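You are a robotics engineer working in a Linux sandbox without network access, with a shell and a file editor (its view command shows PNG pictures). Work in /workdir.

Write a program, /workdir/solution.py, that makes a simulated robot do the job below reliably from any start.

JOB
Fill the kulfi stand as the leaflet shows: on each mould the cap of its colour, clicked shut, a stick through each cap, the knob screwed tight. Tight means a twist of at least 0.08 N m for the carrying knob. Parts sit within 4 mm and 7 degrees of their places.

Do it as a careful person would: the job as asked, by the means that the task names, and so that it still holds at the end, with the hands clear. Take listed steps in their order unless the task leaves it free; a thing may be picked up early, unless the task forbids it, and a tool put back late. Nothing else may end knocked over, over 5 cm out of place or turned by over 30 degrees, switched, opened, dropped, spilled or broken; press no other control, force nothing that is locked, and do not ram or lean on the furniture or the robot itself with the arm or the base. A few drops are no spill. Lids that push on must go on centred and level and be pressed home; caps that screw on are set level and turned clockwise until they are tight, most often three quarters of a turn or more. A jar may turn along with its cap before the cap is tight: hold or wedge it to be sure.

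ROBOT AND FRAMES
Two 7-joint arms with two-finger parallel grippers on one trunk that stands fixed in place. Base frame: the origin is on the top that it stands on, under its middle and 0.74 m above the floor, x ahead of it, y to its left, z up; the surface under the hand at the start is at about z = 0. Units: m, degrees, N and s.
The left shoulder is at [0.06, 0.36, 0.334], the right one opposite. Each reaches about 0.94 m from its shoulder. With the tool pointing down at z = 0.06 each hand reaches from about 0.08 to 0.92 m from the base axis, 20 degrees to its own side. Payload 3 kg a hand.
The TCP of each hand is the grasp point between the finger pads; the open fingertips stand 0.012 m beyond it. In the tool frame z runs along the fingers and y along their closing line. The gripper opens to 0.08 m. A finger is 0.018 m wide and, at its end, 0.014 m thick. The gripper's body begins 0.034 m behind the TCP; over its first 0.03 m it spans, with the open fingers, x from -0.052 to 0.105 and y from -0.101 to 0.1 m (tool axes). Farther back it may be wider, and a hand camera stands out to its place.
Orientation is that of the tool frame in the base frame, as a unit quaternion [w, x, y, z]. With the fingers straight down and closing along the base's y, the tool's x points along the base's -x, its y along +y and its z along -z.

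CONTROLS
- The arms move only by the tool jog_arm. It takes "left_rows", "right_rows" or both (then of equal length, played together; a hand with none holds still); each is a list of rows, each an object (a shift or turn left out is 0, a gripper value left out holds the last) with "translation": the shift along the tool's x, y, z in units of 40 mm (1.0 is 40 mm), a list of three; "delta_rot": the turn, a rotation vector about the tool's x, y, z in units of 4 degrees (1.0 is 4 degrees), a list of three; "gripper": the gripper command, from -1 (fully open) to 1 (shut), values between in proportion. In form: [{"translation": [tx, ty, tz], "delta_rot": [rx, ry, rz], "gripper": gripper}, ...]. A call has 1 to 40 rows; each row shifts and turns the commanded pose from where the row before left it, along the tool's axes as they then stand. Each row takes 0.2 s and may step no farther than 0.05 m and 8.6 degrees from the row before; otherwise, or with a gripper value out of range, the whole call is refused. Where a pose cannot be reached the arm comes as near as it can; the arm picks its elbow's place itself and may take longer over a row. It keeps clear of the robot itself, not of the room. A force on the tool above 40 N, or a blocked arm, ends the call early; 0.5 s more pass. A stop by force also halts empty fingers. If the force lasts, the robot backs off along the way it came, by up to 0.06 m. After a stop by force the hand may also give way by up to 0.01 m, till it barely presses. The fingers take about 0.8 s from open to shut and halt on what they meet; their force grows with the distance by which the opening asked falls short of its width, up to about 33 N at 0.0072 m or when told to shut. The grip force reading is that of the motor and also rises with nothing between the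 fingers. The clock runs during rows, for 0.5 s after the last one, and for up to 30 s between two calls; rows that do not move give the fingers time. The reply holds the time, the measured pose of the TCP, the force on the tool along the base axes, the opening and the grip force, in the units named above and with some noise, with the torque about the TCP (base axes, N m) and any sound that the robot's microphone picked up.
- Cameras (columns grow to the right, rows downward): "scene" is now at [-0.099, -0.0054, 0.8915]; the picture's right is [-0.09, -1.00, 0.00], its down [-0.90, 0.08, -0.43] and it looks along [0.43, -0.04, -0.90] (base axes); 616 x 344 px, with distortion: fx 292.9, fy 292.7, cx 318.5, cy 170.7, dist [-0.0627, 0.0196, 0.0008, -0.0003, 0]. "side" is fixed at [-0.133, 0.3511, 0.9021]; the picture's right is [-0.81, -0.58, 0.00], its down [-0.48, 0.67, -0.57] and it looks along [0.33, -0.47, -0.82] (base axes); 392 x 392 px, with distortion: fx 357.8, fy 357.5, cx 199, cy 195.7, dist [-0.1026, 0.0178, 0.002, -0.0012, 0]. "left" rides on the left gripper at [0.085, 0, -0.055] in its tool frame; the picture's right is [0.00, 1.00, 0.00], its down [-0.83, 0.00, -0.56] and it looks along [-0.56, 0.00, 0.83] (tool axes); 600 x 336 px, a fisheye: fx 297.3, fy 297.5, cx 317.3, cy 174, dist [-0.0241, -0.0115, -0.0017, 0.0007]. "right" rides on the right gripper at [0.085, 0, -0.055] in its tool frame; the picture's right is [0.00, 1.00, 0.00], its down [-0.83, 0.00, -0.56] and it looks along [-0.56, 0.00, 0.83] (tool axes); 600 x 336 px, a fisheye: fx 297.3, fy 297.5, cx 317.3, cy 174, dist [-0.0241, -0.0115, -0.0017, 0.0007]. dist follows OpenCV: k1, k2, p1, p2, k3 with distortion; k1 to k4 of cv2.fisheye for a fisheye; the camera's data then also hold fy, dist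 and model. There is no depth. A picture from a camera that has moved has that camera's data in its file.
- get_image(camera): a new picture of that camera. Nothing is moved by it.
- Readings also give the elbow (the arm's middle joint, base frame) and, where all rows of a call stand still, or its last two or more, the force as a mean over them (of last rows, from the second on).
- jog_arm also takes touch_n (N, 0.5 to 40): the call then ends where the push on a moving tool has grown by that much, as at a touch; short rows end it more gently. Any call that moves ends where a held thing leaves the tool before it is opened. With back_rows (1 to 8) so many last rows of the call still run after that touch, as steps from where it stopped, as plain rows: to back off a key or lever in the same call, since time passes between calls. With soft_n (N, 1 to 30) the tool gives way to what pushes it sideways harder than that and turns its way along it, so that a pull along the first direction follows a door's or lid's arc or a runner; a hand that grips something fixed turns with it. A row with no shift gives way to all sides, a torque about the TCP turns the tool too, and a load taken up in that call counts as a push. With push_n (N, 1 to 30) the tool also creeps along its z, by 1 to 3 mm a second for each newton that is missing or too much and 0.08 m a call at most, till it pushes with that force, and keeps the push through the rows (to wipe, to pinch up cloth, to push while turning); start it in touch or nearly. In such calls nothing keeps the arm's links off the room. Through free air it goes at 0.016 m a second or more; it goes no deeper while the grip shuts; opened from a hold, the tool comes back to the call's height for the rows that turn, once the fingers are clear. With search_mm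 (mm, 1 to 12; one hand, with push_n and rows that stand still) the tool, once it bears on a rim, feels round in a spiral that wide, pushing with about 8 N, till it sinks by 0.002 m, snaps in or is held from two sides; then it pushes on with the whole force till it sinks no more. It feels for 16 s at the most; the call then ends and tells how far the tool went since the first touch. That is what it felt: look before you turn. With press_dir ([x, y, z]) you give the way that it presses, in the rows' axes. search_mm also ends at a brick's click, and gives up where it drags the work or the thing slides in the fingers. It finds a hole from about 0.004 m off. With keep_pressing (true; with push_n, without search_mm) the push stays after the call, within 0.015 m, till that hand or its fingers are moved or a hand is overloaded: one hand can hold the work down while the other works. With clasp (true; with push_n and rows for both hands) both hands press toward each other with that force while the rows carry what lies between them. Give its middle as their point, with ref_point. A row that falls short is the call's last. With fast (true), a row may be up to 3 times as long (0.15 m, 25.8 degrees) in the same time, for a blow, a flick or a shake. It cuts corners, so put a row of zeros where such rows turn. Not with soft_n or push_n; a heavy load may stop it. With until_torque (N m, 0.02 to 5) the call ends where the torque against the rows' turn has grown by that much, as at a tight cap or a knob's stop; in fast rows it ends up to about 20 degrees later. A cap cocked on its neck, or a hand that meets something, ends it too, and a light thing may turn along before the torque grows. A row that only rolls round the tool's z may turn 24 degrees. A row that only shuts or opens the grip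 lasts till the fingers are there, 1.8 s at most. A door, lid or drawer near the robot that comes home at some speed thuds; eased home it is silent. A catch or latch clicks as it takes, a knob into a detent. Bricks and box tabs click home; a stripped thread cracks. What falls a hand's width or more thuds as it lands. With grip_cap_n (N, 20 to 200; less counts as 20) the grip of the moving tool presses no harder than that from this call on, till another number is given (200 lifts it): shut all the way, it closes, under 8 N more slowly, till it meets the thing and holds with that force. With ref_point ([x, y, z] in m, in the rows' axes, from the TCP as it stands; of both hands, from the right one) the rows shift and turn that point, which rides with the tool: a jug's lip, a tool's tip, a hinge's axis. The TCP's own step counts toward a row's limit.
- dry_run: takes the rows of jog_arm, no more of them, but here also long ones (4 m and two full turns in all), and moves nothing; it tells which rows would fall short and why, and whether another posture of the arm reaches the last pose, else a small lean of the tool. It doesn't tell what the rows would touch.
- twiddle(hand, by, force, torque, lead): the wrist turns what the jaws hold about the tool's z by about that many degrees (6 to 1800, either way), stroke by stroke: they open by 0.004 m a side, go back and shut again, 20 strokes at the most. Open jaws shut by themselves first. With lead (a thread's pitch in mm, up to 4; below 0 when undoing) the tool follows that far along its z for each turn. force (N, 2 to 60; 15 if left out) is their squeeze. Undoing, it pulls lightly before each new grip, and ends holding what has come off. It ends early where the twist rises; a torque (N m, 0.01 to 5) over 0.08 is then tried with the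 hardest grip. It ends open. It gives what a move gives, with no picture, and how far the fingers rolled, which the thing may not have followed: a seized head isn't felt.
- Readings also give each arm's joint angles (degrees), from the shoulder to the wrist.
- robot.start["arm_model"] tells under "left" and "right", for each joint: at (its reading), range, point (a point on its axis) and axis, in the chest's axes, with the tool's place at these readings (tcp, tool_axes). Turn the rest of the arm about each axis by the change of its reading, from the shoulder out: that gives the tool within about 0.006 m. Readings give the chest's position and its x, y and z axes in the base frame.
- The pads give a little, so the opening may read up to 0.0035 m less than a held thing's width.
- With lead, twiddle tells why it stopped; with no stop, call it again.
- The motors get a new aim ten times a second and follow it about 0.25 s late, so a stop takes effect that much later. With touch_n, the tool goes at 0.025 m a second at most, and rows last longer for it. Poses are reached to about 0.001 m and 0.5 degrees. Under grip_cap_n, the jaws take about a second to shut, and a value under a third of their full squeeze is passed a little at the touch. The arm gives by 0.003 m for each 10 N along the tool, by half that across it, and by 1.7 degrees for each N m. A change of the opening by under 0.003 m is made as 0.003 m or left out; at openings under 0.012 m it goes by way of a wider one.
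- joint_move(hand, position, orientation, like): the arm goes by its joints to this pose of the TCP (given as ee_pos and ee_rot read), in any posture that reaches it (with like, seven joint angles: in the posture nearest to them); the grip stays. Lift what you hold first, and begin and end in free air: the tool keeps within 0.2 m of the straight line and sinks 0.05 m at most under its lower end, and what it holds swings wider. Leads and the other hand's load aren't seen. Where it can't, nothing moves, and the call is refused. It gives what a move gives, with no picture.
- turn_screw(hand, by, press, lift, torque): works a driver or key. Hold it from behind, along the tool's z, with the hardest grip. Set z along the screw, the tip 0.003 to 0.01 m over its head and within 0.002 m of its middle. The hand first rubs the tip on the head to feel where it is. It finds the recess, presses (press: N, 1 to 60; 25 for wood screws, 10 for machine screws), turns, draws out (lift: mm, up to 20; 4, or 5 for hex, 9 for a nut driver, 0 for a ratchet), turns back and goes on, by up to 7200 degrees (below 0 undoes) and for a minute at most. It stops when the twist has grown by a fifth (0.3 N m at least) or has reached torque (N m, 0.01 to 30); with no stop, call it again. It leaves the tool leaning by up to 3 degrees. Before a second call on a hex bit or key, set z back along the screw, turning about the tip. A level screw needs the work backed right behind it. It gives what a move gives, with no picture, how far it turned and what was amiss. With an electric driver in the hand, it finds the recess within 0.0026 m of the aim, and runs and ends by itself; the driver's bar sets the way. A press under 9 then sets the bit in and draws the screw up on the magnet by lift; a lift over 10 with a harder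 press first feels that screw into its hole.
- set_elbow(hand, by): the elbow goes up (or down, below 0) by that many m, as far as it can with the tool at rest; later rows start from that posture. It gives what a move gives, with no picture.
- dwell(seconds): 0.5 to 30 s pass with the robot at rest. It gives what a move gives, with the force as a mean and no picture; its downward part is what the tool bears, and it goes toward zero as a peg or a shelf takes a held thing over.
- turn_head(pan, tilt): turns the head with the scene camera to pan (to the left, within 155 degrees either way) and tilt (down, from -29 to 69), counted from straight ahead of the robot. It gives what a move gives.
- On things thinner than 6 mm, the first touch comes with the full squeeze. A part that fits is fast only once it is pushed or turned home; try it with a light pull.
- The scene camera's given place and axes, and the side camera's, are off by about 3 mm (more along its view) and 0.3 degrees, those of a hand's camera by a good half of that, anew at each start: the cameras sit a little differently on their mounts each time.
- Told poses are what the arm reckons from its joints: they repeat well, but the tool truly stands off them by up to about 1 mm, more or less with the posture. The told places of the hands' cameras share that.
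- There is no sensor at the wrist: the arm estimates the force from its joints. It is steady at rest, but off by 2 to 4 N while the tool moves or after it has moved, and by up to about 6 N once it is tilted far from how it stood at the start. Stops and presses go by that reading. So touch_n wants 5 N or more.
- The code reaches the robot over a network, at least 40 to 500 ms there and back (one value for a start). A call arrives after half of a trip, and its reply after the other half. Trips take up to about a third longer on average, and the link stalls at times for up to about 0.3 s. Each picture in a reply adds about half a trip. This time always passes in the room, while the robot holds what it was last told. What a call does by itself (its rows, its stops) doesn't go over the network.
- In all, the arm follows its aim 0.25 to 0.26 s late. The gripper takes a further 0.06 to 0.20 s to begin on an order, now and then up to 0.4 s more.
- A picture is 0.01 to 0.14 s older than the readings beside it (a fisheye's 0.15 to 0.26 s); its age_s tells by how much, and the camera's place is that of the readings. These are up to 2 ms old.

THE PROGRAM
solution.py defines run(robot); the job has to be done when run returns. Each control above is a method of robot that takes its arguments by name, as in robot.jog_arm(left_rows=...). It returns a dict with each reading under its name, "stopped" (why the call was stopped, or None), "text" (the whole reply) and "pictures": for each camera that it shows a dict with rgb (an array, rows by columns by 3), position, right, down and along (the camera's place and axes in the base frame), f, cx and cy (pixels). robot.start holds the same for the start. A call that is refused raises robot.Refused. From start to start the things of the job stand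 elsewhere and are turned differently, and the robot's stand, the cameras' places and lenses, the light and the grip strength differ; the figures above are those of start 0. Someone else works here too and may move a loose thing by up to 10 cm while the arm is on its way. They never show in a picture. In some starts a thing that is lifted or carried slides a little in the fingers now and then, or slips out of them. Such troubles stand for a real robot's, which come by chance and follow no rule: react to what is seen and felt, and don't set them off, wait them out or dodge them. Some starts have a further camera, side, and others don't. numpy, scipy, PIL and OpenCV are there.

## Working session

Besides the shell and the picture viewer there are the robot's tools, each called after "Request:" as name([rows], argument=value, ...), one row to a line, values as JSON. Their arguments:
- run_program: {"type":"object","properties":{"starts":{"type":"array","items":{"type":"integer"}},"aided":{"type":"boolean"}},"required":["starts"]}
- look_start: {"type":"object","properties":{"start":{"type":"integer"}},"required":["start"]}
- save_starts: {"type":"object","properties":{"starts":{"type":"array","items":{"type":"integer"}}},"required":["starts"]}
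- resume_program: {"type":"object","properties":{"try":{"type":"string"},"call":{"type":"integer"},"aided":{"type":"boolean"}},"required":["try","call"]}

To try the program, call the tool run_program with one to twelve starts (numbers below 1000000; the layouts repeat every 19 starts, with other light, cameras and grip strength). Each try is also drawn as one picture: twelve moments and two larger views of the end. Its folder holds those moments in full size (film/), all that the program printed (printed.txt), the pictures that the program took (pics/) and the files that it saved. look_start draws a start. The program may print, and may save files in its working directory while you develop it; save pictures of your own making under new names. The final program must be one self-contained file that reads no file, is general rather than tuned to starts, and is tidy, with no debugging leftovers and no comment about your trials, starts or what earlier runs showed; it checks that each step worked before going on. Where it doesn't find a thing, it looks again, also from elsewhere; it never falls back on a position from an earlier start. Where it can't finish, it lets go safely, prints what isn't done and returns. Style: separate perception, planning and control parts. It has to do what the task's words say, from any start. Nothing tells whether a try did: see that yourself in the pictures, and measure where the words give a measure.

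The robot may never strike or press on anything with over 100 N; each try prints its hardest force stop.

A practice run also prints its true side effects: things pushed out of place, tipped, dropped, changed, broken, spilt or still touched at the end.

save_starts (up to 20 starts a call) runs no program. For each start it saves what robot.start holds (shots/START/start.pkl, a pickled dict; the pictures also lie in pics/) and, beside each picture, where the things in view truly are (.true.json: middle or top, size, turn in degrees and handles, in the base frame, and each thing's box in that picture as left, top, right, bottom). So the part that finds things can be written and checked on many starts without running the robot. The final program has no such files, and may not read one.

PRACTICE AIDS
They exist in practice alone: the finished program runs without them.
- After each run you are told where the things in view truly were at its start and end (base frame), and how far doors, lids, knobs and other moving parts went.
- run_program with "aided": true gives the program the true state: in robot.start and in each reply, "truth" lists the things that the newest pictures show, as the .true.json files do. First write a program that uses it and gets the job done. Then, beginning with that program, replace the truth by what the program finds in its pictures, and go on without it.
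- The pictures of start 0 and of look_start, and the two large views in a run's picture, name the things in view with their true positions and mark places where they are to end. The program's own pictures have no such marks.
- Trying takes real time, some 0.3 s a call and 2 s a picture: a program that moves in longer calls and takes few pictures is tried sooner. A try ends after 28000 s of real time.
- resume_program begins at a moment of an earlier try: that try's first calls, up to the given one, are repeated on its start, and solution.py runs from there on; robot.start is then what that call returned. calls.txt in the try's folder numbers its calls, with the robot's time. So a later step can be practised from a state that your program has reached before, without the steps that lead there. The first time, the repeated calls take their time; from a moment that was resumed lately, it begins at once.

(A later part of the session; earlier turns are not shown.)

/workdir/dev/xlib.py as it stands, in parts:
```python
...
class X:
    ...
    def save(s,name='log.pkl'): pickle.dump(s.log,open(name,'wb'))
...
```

Request:
run_program(starts=[224,225,226,227,228,229,230,231,232,233,235,238])

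```text
start 224: the program ran to its end; ended at 1161 s after 548 calls; force stops 0; side effects: none; picture: runs/056_start224/film.png
truly, at the start (base frame, m): kulfi stand middle [0.406, -0.055, 0.074], turned -88.0 degrees; mango mould middle [0.284, 0.154, 0.048], turned -92.0 degrees; bamboo stick middle [0.463, -0.26, 0.074], turned -91.0 degrees; pista mould middle [0.43, 0.309, 0.048], turned -92.0 degrees; bamboo stick middle [0.462, -0.31, 0.074], turned -91.0 degrees; rose mould middle [0.362, 0.221, 0.048], turned -92.0 degrees; bamboo stick middle [0.461, -0.36, 0.074], turned -91.0 degrees; malai mould middle [0.468, 0.104, 0.048], turned -49.0 degrees; bamboo stick middle [0.46, -0.41, 0.074], turned -91.0 degrees; jamun mould middle [0.235, 0.315, 0.048], turned -103.0 degrees; bamboo stick middle [0.459, -0.46, 0.074], turned -91.0 degrees; yellow mould cap middle [0.362, -0.338, 0.016], turned -91.0 degrees; green mould cap middle [0.272, -0.341, 0.016], turned -91.0 degrees; pink mould cap middle [0.368, -0.253, 0.016], turned -91.0 degrees; white mould cap middle [0.278, -0.256, 0.016], turned -91.0 degrees; purple mould cap middle [0.275, -0.426, 0.016], turned -91.0 degrees
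truly, at the end (base frame, m): kulfi stand middle [0.406, -0.055, 0.074], turned -88.0 degrees; mango mould middle [0.341, -0.058, 0.056], turned -91.0 degrees; bamboo stick middle [0.384, 0.006, 0.086], turned -118.0 degrees; pista mould middle [0.388, -0.117, 0.056], turned -94.0 degrees; bamboo stick middle [0.459, -0.091, 0.086], turned -80.0 degrees; rose mould middle [0.459, -0.092, 0.056], turned -92.0 degrees; bamboo stick middle [0.457, -0.016, 0.086], turned -54.0 degrees; malai mould middle [0.457, -0.016, 0.056], turned -38.0 degrees; bamboo stick middle [0.389, -0.117, 0.086], turned -91.0 degrees; jamun mould middle [0.385, 0.005, 0.056], turned -9.0 degrees; bamboo stick middle [0.342, -0.058, 0.086], turned -43.0 degrees; yellow mould cap middle [0.341, -0.058, 0.102], turned -44.0 degrees; green mould cap middle [0.388, -0.117, 0.102], turned -159.0 degrees; pink mould cap middle [0.459, -0.092, 0.102], turned -66.0 degrees; white mould cap middle [0.457, -0.016, 0.102], turned -113.0 degrees; purple mould cap middle [0.385, 0.005, 0.102], turned -26.0 degrees
white mould: the right hand was stopped: stopped in row 2 (right hand): the held thing left the tool; the commanded pose is now the measured one; looking again

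start 225: the program ran to its end; ended at 1098 s after 567 calls; force stops 0; side effects: none; picture: runs/056_start225/film.png
truly, at the start (base frame, m): kulfi stand middle [0.352, 0.122, 0.074], turned -4.0 degrees; mango mould middle [0.283, 0.31, 0.048], turned -90.0 degrees; bamboo stick middle [0.422, -0.08, 0.074], turned -84.0 degrees; pista mould middle [0.422, 0.471, 0.048], turned -90.0 degrees; bamboo stick middle [0.427, -0.13, 0.074], turned -84.0 degrees; rose mould middle [0.358, 0.38, 0.048], turned -90.0 degrees; bamboo stick middle [0.433, -0.179, 0.074], turned -84.0 degrees; malai mould middle [0.4, 0.323, 0.048], turned -95.0 degrees; bamboo stick middle [0.438, -0.229, 0.074], turned -84.0 degrees; jamun mould middle [0.264, 0.429, 0.048], turned -41.0 degrees; bamboo stick middle [0.443, -0.279, 0.074], turned -84.0 degrees; yellow mould cap middle [0.331, -0.17, 0.016], turned -84.0 degrees; green mould cap middle [0.242, -0.184, 0.016], turned -84.0 degrees; pink mould cap middle [0.327, -0.085, 0.016], turned -84.0 degrees; white mould cap middle [0.238, -0.099, 0.016], turned -84.0 degrees; purple mould cap middle [0.256, -0.268, 0.016], turned -84.0 degrees
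truly, at the end (base frame, m): kulfi stand middle [0.352, 0.122, 0.074], turned -4.0 degrees; mango mould middle [0.289, 0.106, 0.056], turned -106.0 degrees; bamboo stick middle [0.29, 0.107, 0.086], turned -29.0 degrees; pista mould middle [0.347, 0.058, 0.056], turned -79.0 degrees; bamboo stick middle [0.348, 0.057, 0.086], turned -92.0 degrees; rose mould middle [0.412, 0.098, 0.056], turned -107.0 degrees; bamboo stick middle [0.394, 0.17, 0.086], turned -85.0 degrees; malai mould middle [0.393, 0.171, 0.056], turned -98.0 degrees; bamboo stick middle [0.412, 0.098, 0.086], turned -58.0 degrees; jamun mould middle [0.318, 0.177, 0.056], turned 124.0 degrees; bamboo stick middle [0.318, 0.176, 0.086], turned -87.0 degrees; yellow mould cap middle [0.289, 0.106, 0.102], turned -35.0 degrees; green mould cap middle [0.347, 0.058, 0.102], turned 137.0 degrees; pink mould cap middle [0.412, 0.098, 0.102], turned 53.0 degrees; white mould cap middle [0.393, 0.171, 0.102], turned -94.0 degrees; purple mould cap middle [0.318, 0.177, 0.102], turned 23.0 degrees
pink cap: the pink cap is not where it was; looking again

start 226: the program ran to its end; ended at 1254 s after 569 calls; force stops 0; side effects: none; picture: runs/056_start226/film.png
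truly, at the start (base frame, m): kulfi stand middle [0.352, 0.001, 0.074], turned -110.0 degrees; mango mould middle [0.3, 0.219, 0.048], turned -89.0 degrees; bamboo stick middle [0.437, -0.201, 0.074], turned -88.0 degrees; pista mould middle [0.436, 0.381, 0.048], turned -89.0 degrees; bamboo stick middle [0.439, -0.251, 0.074], turned -88.0 degrees; rose mould middle [0.373, 0.29, 0.048], turned -89.0 degrees; bamboo stick middle [0.441, -0.301, 0.074], turned -88.0 degrees; malai mould middle [0.4, 0.185, 0.048], turned -39.0 degrees; bamboo stick middle [0.443, -0.351, 0.074], turned -88.0 degrees; jamun mould middle [0.247, 0.352, 0.048], turned 179.0 degrees; bamboo stick middle [0.445, -0.401, 0.074], turned -88.0 degrees; yellow mould cap middle [0.341, -0.285, 0.016], turned -88.0 degrees; green mould cap middle [0.251, -0.294, 0.016], turned -88.0 degrees; pink mould cap middle [0.342, -0.2, 0.016], turned -88.0 degrees; white mould cap middle [0.252, -0.209, 0.016], turned -88.0 degrees; purple mould cap middle [0.259, -0.379, 0.016], turned -88.0 degrees
truly, at the end (base frame, m): kulfi stand middle [0.352, 0.0, 0.074], turned -110.0 degrees; mango mould middle [0.292, 0.022, 0.056], turned -95.0 degrees; bamboo stick middle [0.292, 0.022, 0.086], turned -62.0 degrees; pista mould middle [0.313, -0.05, 0.056], turned -83.0 degrees; bamboo stick middle [0.313, -0.05, 0.086], turned -3.0 degrees; rose mould middle [0.388, -0.053, 0.056], turned -86.0 degrees; bamboo stick middle [0.415, 0.018, 0.086], turned -27.0 degrees; malai mould middle [0.415, 0.017, 0.056], turned -44.0 degrees; bamboo stick middle [0.354, 0.063, 0.086], turned -39.0 degrees; jamun mould middle [0.354, 0.064, 0.056], turned -94.0 degrees; bamboo stick middle [0.389, -0.054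, 0.086], turned -82.0 degrees; yellow mould cap middle [0.292, 0.022, 0.102], turned -68.0 degrees; green mould cap middle [0.313, -0.05, 0.102], turned 179.0 degrees; pink mould cap middle [0.388, -0.053, 0.102], turned -84.0 degrees; white mould cap middle [0.415, 0.017, 0.102], turned -122.0 degrees; purple mould cap middle [0.354, 0.064, 0.102], turned -36.0 degrees
pink stick: the right hand was stopped: stopped in row 3 (right hand): the held thing left the tool; the commanded pose is now the measured one; looking again

start 227: the program ran to its end; ended at 971 s after 524 calls; force stops 0; side effects: none; picture: runs/056_start227/film.png
truly, at the start (base frame, m): kulfi stand middle [0.403, -0.086, 0.074], turned -122.0 degrees; mango mould middle [0.303, 0.115, 0.048], turned -90.0 degrees; bamboo stick middle [0.438, -0.305, 0.074], turned -93.0 degrees; pista mould middle [0.443, 0.275, 0.048], turned -90.0 degrees; bamboo stick middle [0.436, -0.355, 0.074], turned -93.0 degrees; rose mould middle [0.378, 0.185, 0.048], turned -90.0 degrees; bamboo stick middle [0.433, -0.405, 0.074], turned -93.0 degrees; malai mould middle [0.463, 0.105, 0.048], turned -90.0 degrees; bamboo stick middle [0.43, -0.455, 0.074], turned -93.0 degrees; jamun mould middle [0.118, 0.176, 0.044], turned -17.0 degrees; bamboo stick middle [0.428, -0.504, 0.074], turned -93.0 degrees; yellow mould cap middle [0.334, -0.379, 0.016], turned -93.0 degrees; green mould cap middle [0.244, -0.379, 0.016], turned -93.0 degrees; pink mould cap middle [0.344, -0.295, 0.016], turned -93.0 degrees; white mould cap middle [0.254, -0.295, 0.016], turned -93.0 degrees; purple mould cap middle [0.245, -0.464, 0.016], turned -93.0 degrees
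truly, at the end (base frame, m): kulfi stand middle [0.403, -0.086, 0.074], turned -122.0 degrees; mango mould middle [0.349, -0.052, 0.056], turned -107.0 degrees; bamboo stick middle [0.349, -0.053, 0.086], turned -77.0 degrees; pista mould middle [0.354, -0.127, 0.056], turned -96.0 degrees; bamboo stick middle [0.355, -0.128, 0.086], turned -95.0 degrees; rose mould middle [0.427, -0.146, 0.056], turned -83.0 degrees; bamboo stick middle [0.419, -0.024, 0.086], turned -64.0 degrees; malai mould middle [0.468, -0.082, 0.056], turned -86.0 degrees; bamboo stick middle [0.468, -0.081, 0.086], turned -41.0 degrees; jamun mould middle [0.419, -0.024, 0.056], turned 84.0 degrees; bamboo stick middle [0.427, -0.145, 0.086], turned -83.0 degrees; yellow mould cap middle [0.349, -0.052, 0.102], turned -80.0 degrees; green mould cap middle [0.354, -0.127, 0.102], turned 104.0 degrees; pink mould cap middle [0.427, -0.146, 0.102], turned -96.0 degrees; white mould cap middle [0.468, -0.082, 0.102], turned -139.0 degrees; purple mould cap middle [0.419, -0.024, 0.102], turned -81.0 degrees

start 228: the program ran to its end; ended at 1178 s after 534 calls; force stops 0; side effects: none; picture: runs/056_start228/film.png
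truly, at the start (base frame, m): kulfi stand middle [0.342, -0.079, 0.074], turned -169.0 degrees; mango mould middle [0.303, 0.115, 0.048], turned -90.0 degrees; bamboo stick middle [0.426, -0.292, 0.074], turned -83.0 degrees; pista mould middle [0.443, 0.275, 0.048], turned -90.0 degrees; bamboo stick middle [0.433, -0.341, 0.074], turned -83.0 degrees; rose mould middle [0.378, 0.185, 0.048], turned -90.0 degrees; bamboo stick middle [0.439, -0.391, 0.074], turned -83.0 degrees; malai mould middle [0.448, 0.115, 0.048], turned 121.0 degrees; bamboo stick middle [0.445, -0.441, 0.074], turned -83.0 degrees; jamun mould middle [0.164, 0.201, 0.044], turned 107.0 degrees; bamboo stick middle [0.451, -0.49, 0.074], turned -83.0 degrees; yellow mould cap middle [0.337, -0.383, 0.016], turned -83.0 degrees; green mould cap middle [0.248, -0.399, 0.016], turned -83.0 degrees; pink mould cap middle [0.332, -0.298, 0.016], turned -83.0 degrees; white mould cap middle [0.243, -0.314, 0.016], turned -83.0 degrees; purple mould cap middle [0.264, -0.483, 0.016], turned -83.0 degrees
truly, at the end (base frame, m): kulfi stand middle [0.342, -0.079, 0.074], turned -169.0 degrees; mango mould middle [0.278, -0.072, 0.056], turned -98.0 degrees; bamboo stick middle [0.278, -0.072, 0.086], turned -50.0 degrees; pista mould middle [0.315, -0.137, 0.056], turned -85.0 degrees; bamboo stick middle [0.399, -0.049, 0.086], turned -15.0 degrees; rose mould middle [0.389, -0.122, 0.056], turned -87.0 degrees; bamboo stick middle [0.33, -0.017, 0.086], turned -82.0 degrees; malai mould middle [0.399, -0.048, 0.056], turned 119.0 degrees; bamboo stick middle [0.315, -0.137, 0.086], turned -74.0 degrees; jamun mould middle [0.33, -0.016, 0.056], turned -139.0 degrees; bamboo stick middle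 [0.389, -0.122, 0.086], turned -88.0 degrees; yellow mould cap middle [0.278, -0.072, 0.102], turned -55.0 degrees; green mould cap middle [0.315, -0.137, 0.102], turned 174.0 degrees; pink mould cap middle [0.389, -0.122, 0.102], turned -70.0 degrees; white mould cap middle [0.399, -0.048, 0.102], turned -19.0 degrees; purple mould cap middle [0.33, -0.016, 0.102], turned -57.0 degrees

start 229: the program ran to its end; ended at 979 s after 535 calls; force stops 0; side effects: none; picture: runs/056_start229/film.png
truly, at the start (base frame, m): kulfi stand middle [0.401, 0.002, 0.074], turned -172.0 degrees; mango mould middle [0.303, 0.215, 0.048], turned -90.0 degrees; bamboo stick middle [0.453, -0.205, 0.074], turned -95.0 degrees; pista mould middle [0.443, 0.375, 0.048], turned -90.0 degrees; bamboo stick middle [0.449, -0.255, 0.074], turned -95.0 degrees; rose mould middle [0.378, 0.285, 0.048], turned -90.0 degrees; bamboo stick middle [0.444, -0.305, 0.074], turned -95.0 degrees; malai mould middle [0.401, 0.177, 0.048], turned 103.0 degrees; bamboo stick middle [0.44, -0.355, 0.074], turned -95.0 degrees; jamun mould middle [0.162, 0.248, 0.044], turned -23.0 degrees; bamboo stick middle [0.436, -0.404, 0.074], turned -95.0 degrees; yellow mould cap middle [0.346, -0.276, 0.016], turned -95.0 degrees; green mould cap middle [0.256, -0.273, 0.016], turned -95.0 degrees; pink mould cap middle [0.359, -0.192, 0.016], turned -95.0 degrees; white mould cap middle [0.269, -0.189, 0.016], turned -95.0 degrees; purple mould cap middle [0.254, -0.359, 0.016], turned -95.0 degrees
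truly, at the end (base frame, m): kulfi stand middle [0.401, 0.002, 0.074], turned -172.0 degrees; mango mould middle [0.338, 0.014, 0.056], turned -100.0 degrees; bamboo stick middle [0.372, -0.054, 0.086], turned -98.0 degrees; pista mould middle [0.371, -0.054, 0.056], turned -88.0 degrees; bamboo stick middle [0.459, 0.029, 0.086], turned -87.0 degrees; rose mould middle [0.446, -0.044, 0.056], turned -91.0 degrees; bamboo stick middle [0.445, -0.045, 0.086], turned -84.0 degrees; malai mould middle [0.459, 0.03, 0.056], turned 93.0 degrees; bamboo stick middle [0.338, 0.013, 0.086], turned -47.0 degrees; jamun mould middle [0.393, 0.065, 0.056], turned 105.0 degrees; bamboo stick middle [0.393, 0.065, 0.086], turned -84.0 degrees; yellow mould cap middle [0.338, 0.014, 0.102], turned -60.0 degrees; green mould cap middle [0.371, -0.054, 0.102], turned 129.0 degrees; pink mould cap middle [0.446, -0.044, 0.102], turned -76.0 degrees; white mould cap middle [0.459, 0.03, 0.102], turned -118.0 degrees; purple mould cap middle [0.393, 0.065, 0.102], turned 33.0 degrees

start 230: the program ran to its end; ended at 1014 s after 528 calls; force stops 0; side effects: none; picture: runs/056_start230/film.png
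truly, at the start (base frame, m): kulfi stand middle [0.367, -0.092, 0.074], turned 163.0 degrees; mango mould middle [0.28, 0.112, 0.048], turned -86.0 degrees; bamboo stick middle [0.451, -0.293, 0.074], turned -90.0 degrees; pista mould middle [0.408, 0.282, 0.048], turned -86.0 degrees; bamboo stick middle [0.451, -0.343, 0.074], turned -90.0 degrees; rose mould middle [0.349, 0.187, 0.048], turned -86.0 degrees; bamboo stick middle [0.45, -0.393, 0.074], turned -90.0 degrees; malai mould middle [0.41, 0.126, 0.048], turned -76.0 degrees; bamboo stick middle [0.45, -0.443, 0.074], turned -90.0 degrees; jamun mould middle [0.219, 0.29, 0.048], turned -98.0 degrees; bamboo stick middle [0.45, -0.493, 0.074], turned -90.0 degrees; yellow mould cap middle [0.351, -0.373, 0.016], turned -90.0 degrees; green mould cap middle [0.261, -0.377, 0.016], turned -90.0 degrees; pink mould cap middle [0.356, -0.288, 0.016], turned -90.0 degrees; white mould cap middle [0.266, -0.292, 0.016], turned -90.0 degrees; purple mould cap middle [0.265, -0.462, 0.016], turned -90.0 degrees
truly, at the end (base frame, m): kulfi stand middle [0.367, -0.092, 0.074], turned 163.0 degrees; mango mould middle [0.315, -0.055, 0.056], turned -104.0 degrees; bamboo stick middle [0.314, -0.055, 0.086], turned -81.0 degrees; pista mould middle [0.316, -0.131, 0.056], turned -82.0 degrees; bamboo stick middle [0.388, -0.152, 0.086], turned -86.0 degrees; rose mould middle [0.387, -0.153, 0.056], turned -82.0 degrees; bamboo stick middle [0.386, -0.032, 0.086], turned -30.0 degrees; malai mould middle [0.43, -0.091, 0.056], turned -77.0 degrees; bamboo stick middle [0.315, -0.131, 0.086], turned -99.0 degrees; jamun mould middle [0.386, -0.031, 0.056], turned -41.0 degrees; bamboo stick middle [0.43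, -0.09, 0.086], turned -44.0 degrees; yellow mould cap middle [0.315, -0.055, 0.102], turned -81.0 degrees; green mould cap middle [0.316, -0.131, 0.102], turned 166.0 degrees; pink mould cap middle [0.387, -0.153, 0.102], turned -101.0 degrees; white mould cap middle [0.43, -0.091, 0.102], turned -41.0 degrees; purple mould cap middle [0.386, -0.031, 0.102], turned -85.0 degrees

start 231: the program ran to its end; ended at 1155 s after 528 calls; force stops 0; side effects: none; picture: runs/056_start231/film.png
truly, at the start (base frame, m): kulfi stand middle [0.401, -0.057, 0.074], turned -78.0 degrees; mango mould middle [0.288, 0.137, 0.048], turned -87.0 degrees; bamboo stick middle [0.459, -0.258, 0.074], turned -88.0 degrees; pista mould middle [0.419, 0.304, 0.048], turned -87.0 degrees; bamboo stick middle [0.461, -0.308, 0.074], turned -88.0 degrees; rose mould middle [0.359, 0.211, 0.048], turned -87.0 degrees; bamboo stick middle [0.462, -0.358, 0.074], turned -88.0 degrees; malai mould middle [0.425, 0.135, 0.048], turned -46.0 degrees; bamboo stick middle [0.463, -0.408, 0.074], turned -88.0 degrees; jamun mould middle [0.289, 0.252, 0.048], turned -43.0 degrees; bamboo stick middle [0.465, -0.458, 0.074], turned -88.0 degrees; yellow mould cap middle [0.361, -0.341, 0.016], turned -88.0 degrees; green mould cap middle [0.272, -0.349, 0.016], turned -88.0 degrees; pink mould cap middle [0.364, -0.256, 0.016], turned -88.0 degrees; white mould cap middle [0.274, -0.264, 0.016], turned -88.0 degrees; purple mould cap middle [0.279, -0.434, 0.016], turned -88.0 degrees
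truly, at the end (base frame, m): kulfi stand middle [0.401, -0.057, 0.074], turned -78.0 degrees; mango mould middle [0.338, -0.071, 0.056], turned -91.0 degrees; bamboo stick middle [0.338, -0.071, 0.086], turned -34.0 degrees; pista mould middle [0.394, -0.121, 0.056], turned -96.0 degrees; bamboo stick middle [0.394, -0.12, 0.086], turned -94.0 degrees; rose mould middle [0.459, -0.084, 0.056], turned -82.0 degrees; bamboo stick middle [0.369, -0.002, 0.086], turned -84.0 degrees; malai mould middle [0.445, -0.01, 0.056], turned -43.0 degrees; bamboo stick middle [0.459, -0.084, 0.086], turned -68.0 degrees; jamun mould middle [0.369, -0.002, 0.056], turned -100.0 degrees; bamboo stick middle [0.444, -0.009, 0.086], turned 2.0 degrees; yellow mould cap middle [0.338, -0.071, 0.102], turned -112.0 degrees; green mould cap middle [0.394, -0.121, 0.102], turned -149.0 degrees; pink mould cap middle [0.459, -0.084, 0.102], turned -53.0 degrees; white mould cap middle [0.445, -0.01, 0.102], turned -90.0 degrees; purple mould cap middle [0.369, -0.002, 0.102], turned -15.0 degrees

start 232: the program ran to its end; ended at 984 s after 533 calls; force stops 0; side effects: none; picture: runs/056_start232/film.png
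truly, at the start (base frame, m): kulfi stand middle [0.422, 0.033, 0.074], turned -87.0 degrees; mango mould middle [0.287, 0.214, 0.048], turned -91.0 degrees; bamboo stick middle [0.454, -0.173, 0.074], turned -88.0 degrees; pista mould middle [0.43, 0.371, 0.048], turned -91.0 degrees; bamboo stick middle [0.456, -0.223, 0.074], turned -88.0 degrees; rose mould middle [0.363, 0.283, 0.048], turned -91.0 degrees; bamboo stick middle [0.458, -0.273, 0.074], turned -88.0 degrees; malai mould middle [0.471, 0.219, 0.048], turned -145.0 degrees; bamboo stick middle [0.46, -0.323, 0.074], turned -88.0 degrees; jamun mould middle [0.241, 0.395, 0.048], turned 15.0 degrees; bamboo stick middle [0.462, -0.373, 0.074], turned -88.0 degrees; yellow mould cap middle [0.357, -0.257, 0.016], turned -88.0 degrees; green mould cap middle [0.268, -0.266, 0.016], turned -88.0 degrees; pink mould cap middle [0.359, -0.172, 0.016], turned -88.0 degrees; white mould cap middle [0.269, -0.181, 0.016], turned -88.0 degrees; purple mould cap middle [0.276, -0.351, 0.016], turned -88.0 degrees
truly, at the end (base frame, m): kulfi stand middle [0.422, 0.033, 0.074], turned -87.0 degrees; mango mould middle [0.359, 0.029, 0.056], turned -121.0 degrees; bamboo stick middle [0.359, 0.029, 0.086], turned -37.0 degrees; pista mould middle [0.406, -0.029, 0.056], turned -112.0 degrees; bamboo stick middle [0.473, 0.073, 0.086], turned -2.0 degrees; rose mould middle [0.477, -0.002, 0.056], turned -91.0 degrees; bamboo stick middle [0.399, 0.092, 0.086], turned -80.0 degrees; malai mould middle [0.472, 0.073, 0.056], turned -141.0 degrees; bamboo stick middle [0.476, -0.002, 0.086], turned -78.0 degrees; jamun mould middle [0.399, 0.092, 0.056], turned 157.0 degrees; bamboo stick middle [0.406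, -0.029, 0.086], turned -90.0 degrees; yellow mould cap middle [0.359, 0.029, 0.102], turned -119.0 degrees; green mould cap middle [0.406, -0.029, 0.102], turned -145.0 degrees; pink mould cap middle [0.477, -0.002, 0.102], turned -60.0 degrees; white mould cap middle [0.472, 0.073, 0.102], turned -108.0 degrees; purple mould cap middle [0.399, 0.092, 0.102], turned -7.0 degrees

start 233: the program ran to its end; ended at 1143 s after 606 calls; force stops 0; side effects: none; picture: runs/056_start233/film.png
truly, at the start (base frame, m): kulfi stand middle [0.423, 0.021, 0.074], turned 101.0 degrees; mango mould middle [0.299, 0.209, 0.048], turned -87.0 degrees; bamboo stick middle [0.437, -0.196, 0.074], turned -90.0 degrees; pista mould middle [0.432, 0.375, 0.048], turned -87.0 degrees; bamboo stick middle [0.436, -0.246, 0.074], turned -90.0 degrees; rose mould middle [0.371, 0.282, 0.048], turned -87.0 degrees; bamboo stick middle [0.436, -0.296, 0.074], turned -90.0 degrees; malai mould middle [0.476, 0.178, 0.048], turned -129.0 degrees; bamboo stick middle [0.436, -0.346, 0.074], turned -90.0 degrees; jamun mould middle [0.258, 0.427, 0.048], turned -124.0 degrees; bamboo stick middle [0.436, -0.396, 0.074], turned -90.0 degrees; yellow mould cap middle [0.336, -0.276, 0.016], turned -90.0 degrees; green mould cap middle [0.246, -0.281, 0.016], turned -90.0 degrees; pink mould cap middle [0.342, -0.191, 0.016], turned -90.0 degrees; white mould cap middle [0.252, -0.196, 0.016], turned -90.0 degrees; purple mould cap middle [0.251, -0.366, 0.016], turned -90.0 degrees
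truly, at the end (base frame, m): kulfi stand middle [0.423, 0.021, 0.074], turned 101.0 degrees; mango mould middle [0.366, 0.048, 0.056], turned -148.0 degrees; bamboo stick middle [0.366, 0.048, 0.086], turned -70.0 degrees; pista mould middle [0.38, -0.026, 0.056], turned -85.0 degrees; bamboo stick middle [0.432, 0.084, 0.086], turned -67.0 degrees; rose mould middle [0.454, -0.036, 0.056], turned -59.0 degrees; bamboo stick middle [0.486, 0.033, 0.086], turned -34.0 degrees; malai mould middle [0.486, 0.033, 0.056], turned -152.0 degrees; bamboo stick middle [0.454, -0.035, 0.086], turned -91.0 degrees; jamun mould middle [0.431, 0.084, 0.056], turned 6.0 degrees; bamboo stick middle [0.38, -0.026, 0.086], turned -88.0 degrees; yellow mould cap middle [0.366, 0.048, 0.102], turned -70.0 degrees; green mould cap middle [0.38, -0.026, 0.102], turned 151.0 degrees; pink mould cap middle [0.454, -0.036, 0.102], turned -92.0 degrees; white mould cap middle [0.486, 0.033, 0.102], turned -134.0 degrees; purple mould cap middle [0.431, 0.084, 0.102], turned -51.0 degrees
black knob: the black knob is not where it was; looking again

start 235: the program ran to its end; ended at 1006 s after 535 calls; force stops 0; side effects: none; picture: runs/056_start235/film.png
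truly, at the start (base frame, m): kulfi stand middle [0.341, 0.105, 0.074], turned -25.0 degrees; mango mould middle [0.28, 0.324, 0.048], turned -92.0 degrees; bamboo stick middle [0.436, -0.098, 0.074], turned -91.0 degrees; pista mould middle [0.427, 0.478, 0.048], turned -92.0 degrees; bamboo stick middle [0.435, -0.148, 0.074], turned -91.0 degrees; rose mould middle [0.358, 0.391, 0.048], turned -92.0 degrees; bamboo stick middle [0.434, -0.198, 0.074], turned -91.0 degrees; malai mould middle [0.469, 0.291, 0.048], turned -45.0 degrees; bamboo stick middle [0.432, -0.248, 0.074], turned -91.0 degrees; jamun mould middle [0.324, 0.457, 0.048], turned 138.0 degrees; bamboo stick middle [0.431, -0.298, 0.074], turned -91.0 degrees; yellow mould cap middle [0.334, -0.176, 0.016], turned -91.0 degrees; green mould cap middle [0.244, -0.178, 0.016], turned -91.0 degrees; pink mould cap middle [0.341, -0.091, 0.016], turned -91.0 degrees; white mould cap middle [0.251, -0.093, 0.016], turned -91.0 degrees; purple mould cap middle [0.247, -0.263, 0.016], turned -91.0 degrees
truly, at the end (base frame, m): kulfi stand middle [0.341, 0.106, 0.074], turned -25.0 degrees; mango mould middle [0.277, 0.113, 0.056], turned -143.0 degrees; bamboo stick middle [0.278, 0.113, 0.086], turned -51.0 degrees; pista mould middle [0.314, 0.047, 0.056], turned -99.0 degrees; bamboo stick middle [0.396, 0.137, 0.086], turned -108.0 degrees; rose mould middle [0.388, 0.062, 0.056], turned -119.0 degrees; bamboo stick middle [0.328, 0.169, 0.086], turned -93.0 degrees; malai mould middle [0.397, 0.137, 0.056], turned -50.0 degrees; bamboo stick middle [0.388, 0.063, 0.086], turned -88.0 degrees; jamun mould middle [0.328, 0.168, 0.056], turned -31.0 degrees; bamboo stick middle [0.314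, 0.047, 0.086], turned 8.0 degrees; yellow mould cap middle [0.277, 0.113, 0.102], turned -143.0 degrees; green mould cap middle [0.314, 0.047, 0.102], turned 131.0 degrees; pink mould cap middle [0.388, 0.062, 0.102], turned -69.0 degrees; white mould cap middle [0.397, 0.137, 0.102], turned -117.0 degrees; purple mould cap middle [0.328, 0.168, 0.102], turned -20.0 degrees

start 238: the program ran to its end; ended at 1043 s after 551 calls; force stops 1, the hardest at 43 N; side effects: none; picture: runs/056_start238/film.png
truly, at the start (base frame, m): kulfi stand middle [0.34, 0.108, 0.074], turned -16.0 degrees; mango mould middle [0.253, 0.315, 0.048], turned -90.0 degrees; bamboo stick middle [0.405, -0.086, 0.074], turned -89.0 degrees; pista mould middle [0.393, 0.475, 0.048], turned -90.0 degrees; bamboo stick middle [0.406, -0.136, 0.074], turned -89.0 degrees; rose mould middle [0.328, 0.385, 0.048], turned -90.0 degrees; bamboo stick middle [0.407, -0.186, 0.074], turned -89.0 degrees; malai mould middle [0.451, 0.319, 0.048], turned -77.0 degrees; bamboo stick middle [0.408, -0.236, 0.074], turned -89.0 degrees; jamun mould middle [0.271, 0.413, 0.048], turned 95.0 degrees; bamboo stick middle [0.409, -0.286, 0.074], turned -89.0 degrees; yellow mould cap middle [0.306, -0.168, 0.016], turned -89.0 degrees; green mould cap middle [0.217, -0.175, 0.016], turned -89.0 degrees; pink mould cap middle [0.31, -0.083, 0.016], turned -89.0 degrees; white mould cap middle [0.22, -0.09, 0.016], turned -89.0 degrees; purple mould cap middle [0.223, -0.259, 0.016], turned -89.0 degrees
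truly, at the end (base frame, m): kulfi stand middle [0.34, 0.108, 0.074], turned -16.0 degrees; mango mould middle [0.276, 0.106, 0.056], turned 72.0 degrees; bamboo stick middle [0.277, 0.106, 0.086], turned -43.0 degrees; pista mould middle [0.322, 0.046, 0.056], turned -104.0 degrees; bamboo stick middle [0.392, 0.148, 0.086], turned -97.0 degrees; rose mould middle [0.394, 0.072, 0.056], turned -94.0 degrees; bamboo stick middle [0.319, 0.169, 0.086], turned -85.0 degrees; malai mould middle [0.391, 0.148, 0.056], turned -89.0 degrees; bamboo stick middle [0.393, 0.072, 0.086], turned -78.0 degrees; jamun mould middle [0.319, 0.169, 0.056], turned -115.0 degrees; bamboo stick middle [0.323, 0.046, 0.086], turned -88.0 degrees; yellow mould cap middle [0.276, 0.106, 0.102], turned -48.0 degrees; green mould cap middle [0.322, 0.046, 0.102], turned 130.0 degrees; pink mould cap middle [0.394, 0.072, 0.102], turned -63.0 degrees; white mould cap middle [0.391, 0.148, 0.102], turned -111.0 degrees; purple mould cap middle [0.319, 0.169, 0.102], turned -19.0 degrees
```

```bash
cd /workdir && cmp solution.py dev/final_056.py && echo same && ls runs | tail -15 && ls runs/056_start238 && cat runs/056_start238/printed.txt | tail -40
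```

```text
same
054_start219
055_start16
055_start219
056_start224
056_start225
056_start226
056_start227
056_start228
056_start229
056_start230
056_start231
056_start232
056_start233
056_start235
056_start238
calls.txt
film
film.png
pics
printed.txt
solution.py
```

View /workdir/runs/056_start238/film.png

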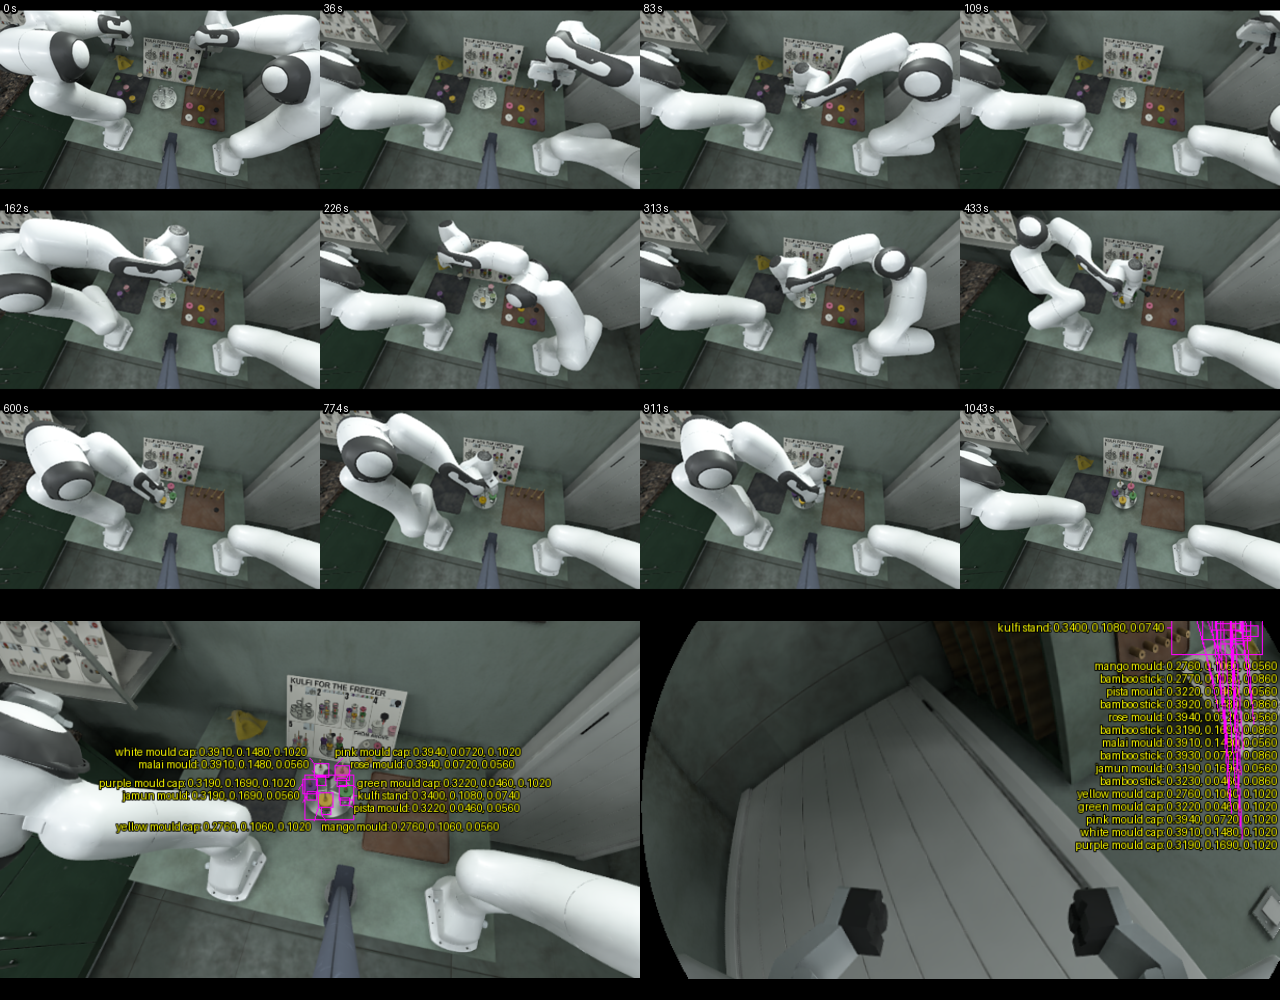

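```bash
cd /workdir && wc runs/056_start238/calls.txt runs/056_start238/printed.txt && head -30 runs/056_start238/calls.txt && ls runs/056_start238/film && for d in runs/056_*; do echo == $d; cat $d/printed.txt; done
```

```text
  550  2200 10986 runs/056_start238/calls.txt
    0     0     0 runs/056_start238/printed.txt
  550  2200 10986 total
1 1.2 s jog_arm
2 2.4 s jog_arm
3 3.5 s dwell
4 3.7 s get_image
5 5.0 s jog_arm
6 6.8 s jog_arm
7 7.9 s dwell
8 8.0 s get_image
9 11.5 s joint_move
10 13.6 s joint_move
11 16.0 s joint_move
12 17.1 s dwell
13 17.2 s get_image
14 19.0 s joint_move
15 20.1 s dwell
16 20.2 s get_image
17 22.8 s joint_move
18 23.9 s dwell
19 24.0 s get_image
20 27.0 s joint_move
21 29.7 s joint_move
22 32.4 s joint_move
23 33.5 s dwell
24 33.6 s get_image
25 35.9 s joint_move
26 37.0 s dwell
27 37.1 s get_image
28 38.9 s joint_move
29 40.0 s dwell
30 40.1 s get_image
00_0s.png
01_36s.png
02_83s.png
03_109s.png
04_162s.png
05_226s.png
06_313s.png
07_433s.png
08_600s.png
09_774s.png
10_911s.png
11_1043s.png
== runs/056_start224
white mould: the right hand was stopped: stopped in row 2 (right hand): the held thing left the tool; the commanded pose is now the measured one; looking again
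== runs/056_start225
pink cap: the pink cap is not where it was; looking again
== runs/056_start226
pink stick: the right hand was stopped: stopped in row 3 (right hand): the held thing left the tool; the commanded pose is now the measured one; looking again
== runs/056_start227
== runs/056_start228
== runs/056_start229
== runs/056_start230
== runs/056_start231
== runs/056_start232
== runs/056_start233
black knob: the black knob is not where it was; looking again
== runs/056_start235
== runs/056_start238
```

```bash
cd /workdir && for d in runs/056_*; do echo $d $(ls $d/pics | grep png | tail -4 | tr '\n' ' ') $(tail -1 $d/calls.txt); done; python3 -c "
from PIL import Image
print(Image.open('runs/056_start238/film/11_1043s.png').size)"; awk '{print $4}' runs/056_start238/calls.txt | sort | uniq -c; grep -n twiddle runs/056_start238/calls.txt
```

```text
runs/056_start224 585_right.png 591_right.png 594_right.png 603_right.png 547 1160.8 s joint_move
runs/056_start225 600_left.png 606_left.png 609_left.png 619_left.png 566 1097.9 s joint_move
runs/056_start226 605_right.png 611_right.png 614_right.png 623_right.png 568 1254.1 s joint_move
runs/056_start227 554_right.png 561_right.png 564_right.png 573_right.png 523 970.6 s joint_move
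runs/056_start228 571_right.png 577_right.png 580_right.png 589_right.png 532 1177.3 s joint_move
runs/056_start229 568_right.png 574_right.png 577_right.png 586_right.png 534 979.4 s joint_move
runs/056_start230 561_right.png 568_right.png 571_right.png 580_right.png 527 1014.0 s joint_move
runs/056_start231 564_right.png 570_right.png 573_right.png 582_right.png 527 1154.6 s joint_move
runs/056_start232 565_right.png 571_right.png 574_right.png 583_right.png 532 984.0 s joint_move
runs/056_start233 641_right.png 647_right.png 650_right.png 659_right.png 600 1142.5 s joint_move
runs/056_start235 567_left.png 574_left.png 577_left.png 586_left.png 534 1005.7 s joint_move
runs/056_start238 583_left.png 590_left.png 593_left.png 602_left.png 550 1042.6 s joint_move
(640, 400)
     95 dwell
     95 get_image
    313 jog_arm
     44 joint_move
      3 twiddle
397:397 709.9 s twiddle
398:398 774.3 s twiddle
399:399 812.4 s twiddle
```

```bash
cd /workdir && python3 - <<'E'
import glob,os
from PIL import Image, ImageDraw
ds=sorted(glob.glob('runs/056_start*'))
W,H=420,300
sheet=Image.new('RGB',(W*4,H*3))
for i,d in enumerate(ds):
    p=sorted(glob.glob(d+'/pics/*.png'))[-1]
    im=Image.open(p).convert('RGB').crop((177,40,457,240)).resize((W,H),Image.LANCZOS)
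    ImageDraw.Draw(im).text((4,4),d[-3:],fill=(255,255,0))
    sheet.paste(im,(W*(i%4),H*(i//4)))
sheet.save('dev/ends_056.png')
E
grep -n "twiddle" -B12 -A32 solution.py | sed -n 1,140p
```

```text
1755-                    while passed and not self.hop(passed[-1]):
1756-                        passed.pop()
1757-                raise Trouble(f"the {self.side} arm was stopped on its way")
1758-            passed.append(posture)
1759-
1760-    def press(self, force, seconds, **options):
1761-        """Presses straight down with that force."""
1762-        self.jog([{}] * round(seconds / 0.2), push_n=force, press_dir=(-UP @ self.axes).tolist(), **options)
1763-        self.commanded = None
1764-
1765-    def screw(self, angle, torque):
1766-        """Turns what lies between the jaws down a fine thread; tells whether it has come tight."""
1767:        reply = self.call("twiddle", hand=self.side, by=angle, force=20, torque=torque, lead=1.0)
1768-        self.commanded = None
1769-        return "torque asked" in (reply["stopped"] or "")
1770-
1771-    def grip(self, opening):
1772-        self.jog([{"gripper": float(np.clip(1 - 2 * opening / FULL_OPENING, -1, 1))}])
1773-
1774-    def seize(self, part):
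1775-        self.grip(0.0)
1776-        grip = in_tool(part.body, self.pose)
1777-        self.held, self.width = Part(part.kind, part.colour, grip), grip.shape.width_at(-grip.foot @ grip.axis)
1778-        self.check_grip()
1779-
1780-    def release(self):
1781-        self.grip(self.held.kind.opening)
1782-        self.held = None
1783-
1784-    def is_gripping(self):
1785-        return self.held is not None and abs(self.opening - self.width) < 0.003
1786-
1787-    def check_grip(self):
1788-        if not self.is_gripping():
1789-            raise Trouble(f"the {self.held.kind.name} is not between the fingers")
1790-
1791-    def held_body(self):
1792-        return self.held.body.moved((self.axes, self.pose[:3]))
1793-
1794-    def look_at_held(self):
1795-        """Sees how the part sits between the fingers; gives the view and the part's body."""
1796-        view = self.look()
1797-        self.check_grip()
1798-        body = track_held(view, self.held.body.moved((view.tool, view.tcp)))
1799-        if body is None:
```

View /workdir/dev/ends_056.png

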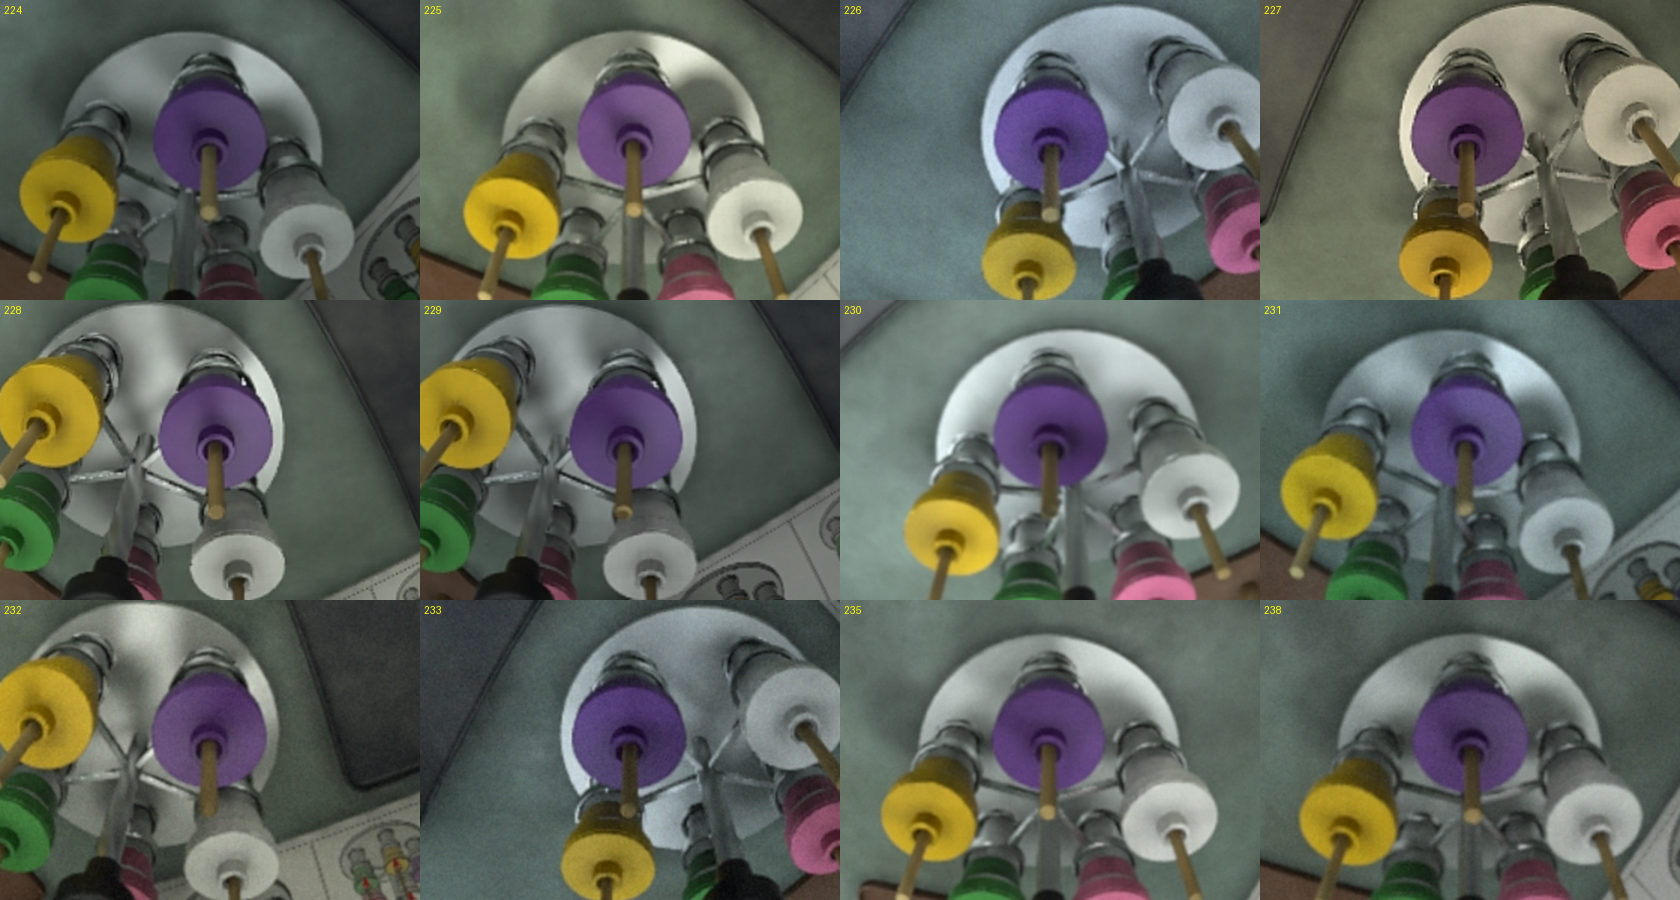

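```bash
cd /workdir && python3 - <<'E'
import glob,os
from PIL import Image, ImageDraw
ds=sorted(glob.glob('runs/056_start*'))
W,H=400,280
sheet=Image.new('RGB',(W*4,H*3))
for i,d in enumerate(ds):
    p=sorted(glob.glob(d+'/pics/*.png'))[-1]
    im=Image.open(p).convert('RGB').crop((137,84,497,336)).resize((W,H),Image.LANCZOS)
    ImageDraw.Draw(im).text((4,4),d[-3:],fill=(255,255,0))
    sheet.paste(im,(W*(i%4),H*(i//4)))
sheet.save('dev/ends_056b.png')
E
sed -n 1,45p solution.py; grep -n "^class \|^def run\|^# ---\|^# ==" solution.py
```

```text
"""Fills the kulfi stand as its leaflet shows: moulds, caps, knob, sticks.

The parts of this file: the model of the things, perception, planning, control, and the job.
Lengths are in metres and angles in degrees; places are in the base frame unless told otherwise.
"""
from collections import Counter
from contextlib import suppress
from copy import copy
from dataclasses import dataclass, replace

import cv2
import numpy as np
from scipy.optimize import linear_sum_assignment
from scipy.spatial.transform import Rotation

# ======================================================================================
# Model: the things of the job and the hand
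# ======================================================================================

HANDS = ("left", "right")
OTHER = {"left": "right", "right": "left"}
UP = np.array([0.0, 0.0, 1.0])
FINGERTIP = 0.012  # how far the fingers reach beyond the TCP
FINGER_WIDTH = 0.018
FALLEN, UPSIDE_DOWN = 10.0, 155.0  # the tilts from which a part counts as such

# The leaflet's view from above, counter-clockwise from the ring at the front.
COLOURS = ("yellow", "green", "pink", "white", "purple")


@dataclass(frozen=True)
class Shape:
    """A round solid, as (height, radius) pairs measured from its foot."""
    outline: tuple            # its outer profile, from the bottom up
    circles: tuple            # the rims and colour borders that show in a picture
    flanks: tuple = ()        # the pieces of the outline whose sides show as straight edges
    bore: tuple = (1.0, 0.0)  # hollow from this height up, within this radius

    @property
    def height(self):
        return self.outline[-1][0]

    @property
    def radius(self):
        return max(r for _, r in self.outline)
16:# ======================================================================================
18:# ======================================================================================
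32:class Shape:
77:class Patch:
97:class Kind:
143:class Body:
220:# ======================================================================================
222:# ======================================================================================
238:class View:
399:# ======================================================================================
401:# ======================================================================================
504:class Stand:
526:class Tray:
542:class Part:
745:class Scene:
972:# ======================================================================================
974:# ======================================================================================
1062:class Space:
1102:class Arm:
1256:class Plan:
1412:class Aim:
1592:# ======================================================================================
1594:# ======================================================================================
1600:class Trouble(Exception):
1604:class Refusal(Trouble):
1608:class Hand:
1811:# ======================================================================================
1813:# ======================================================================================
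1821:class Job:
2249:def run(robot):
```

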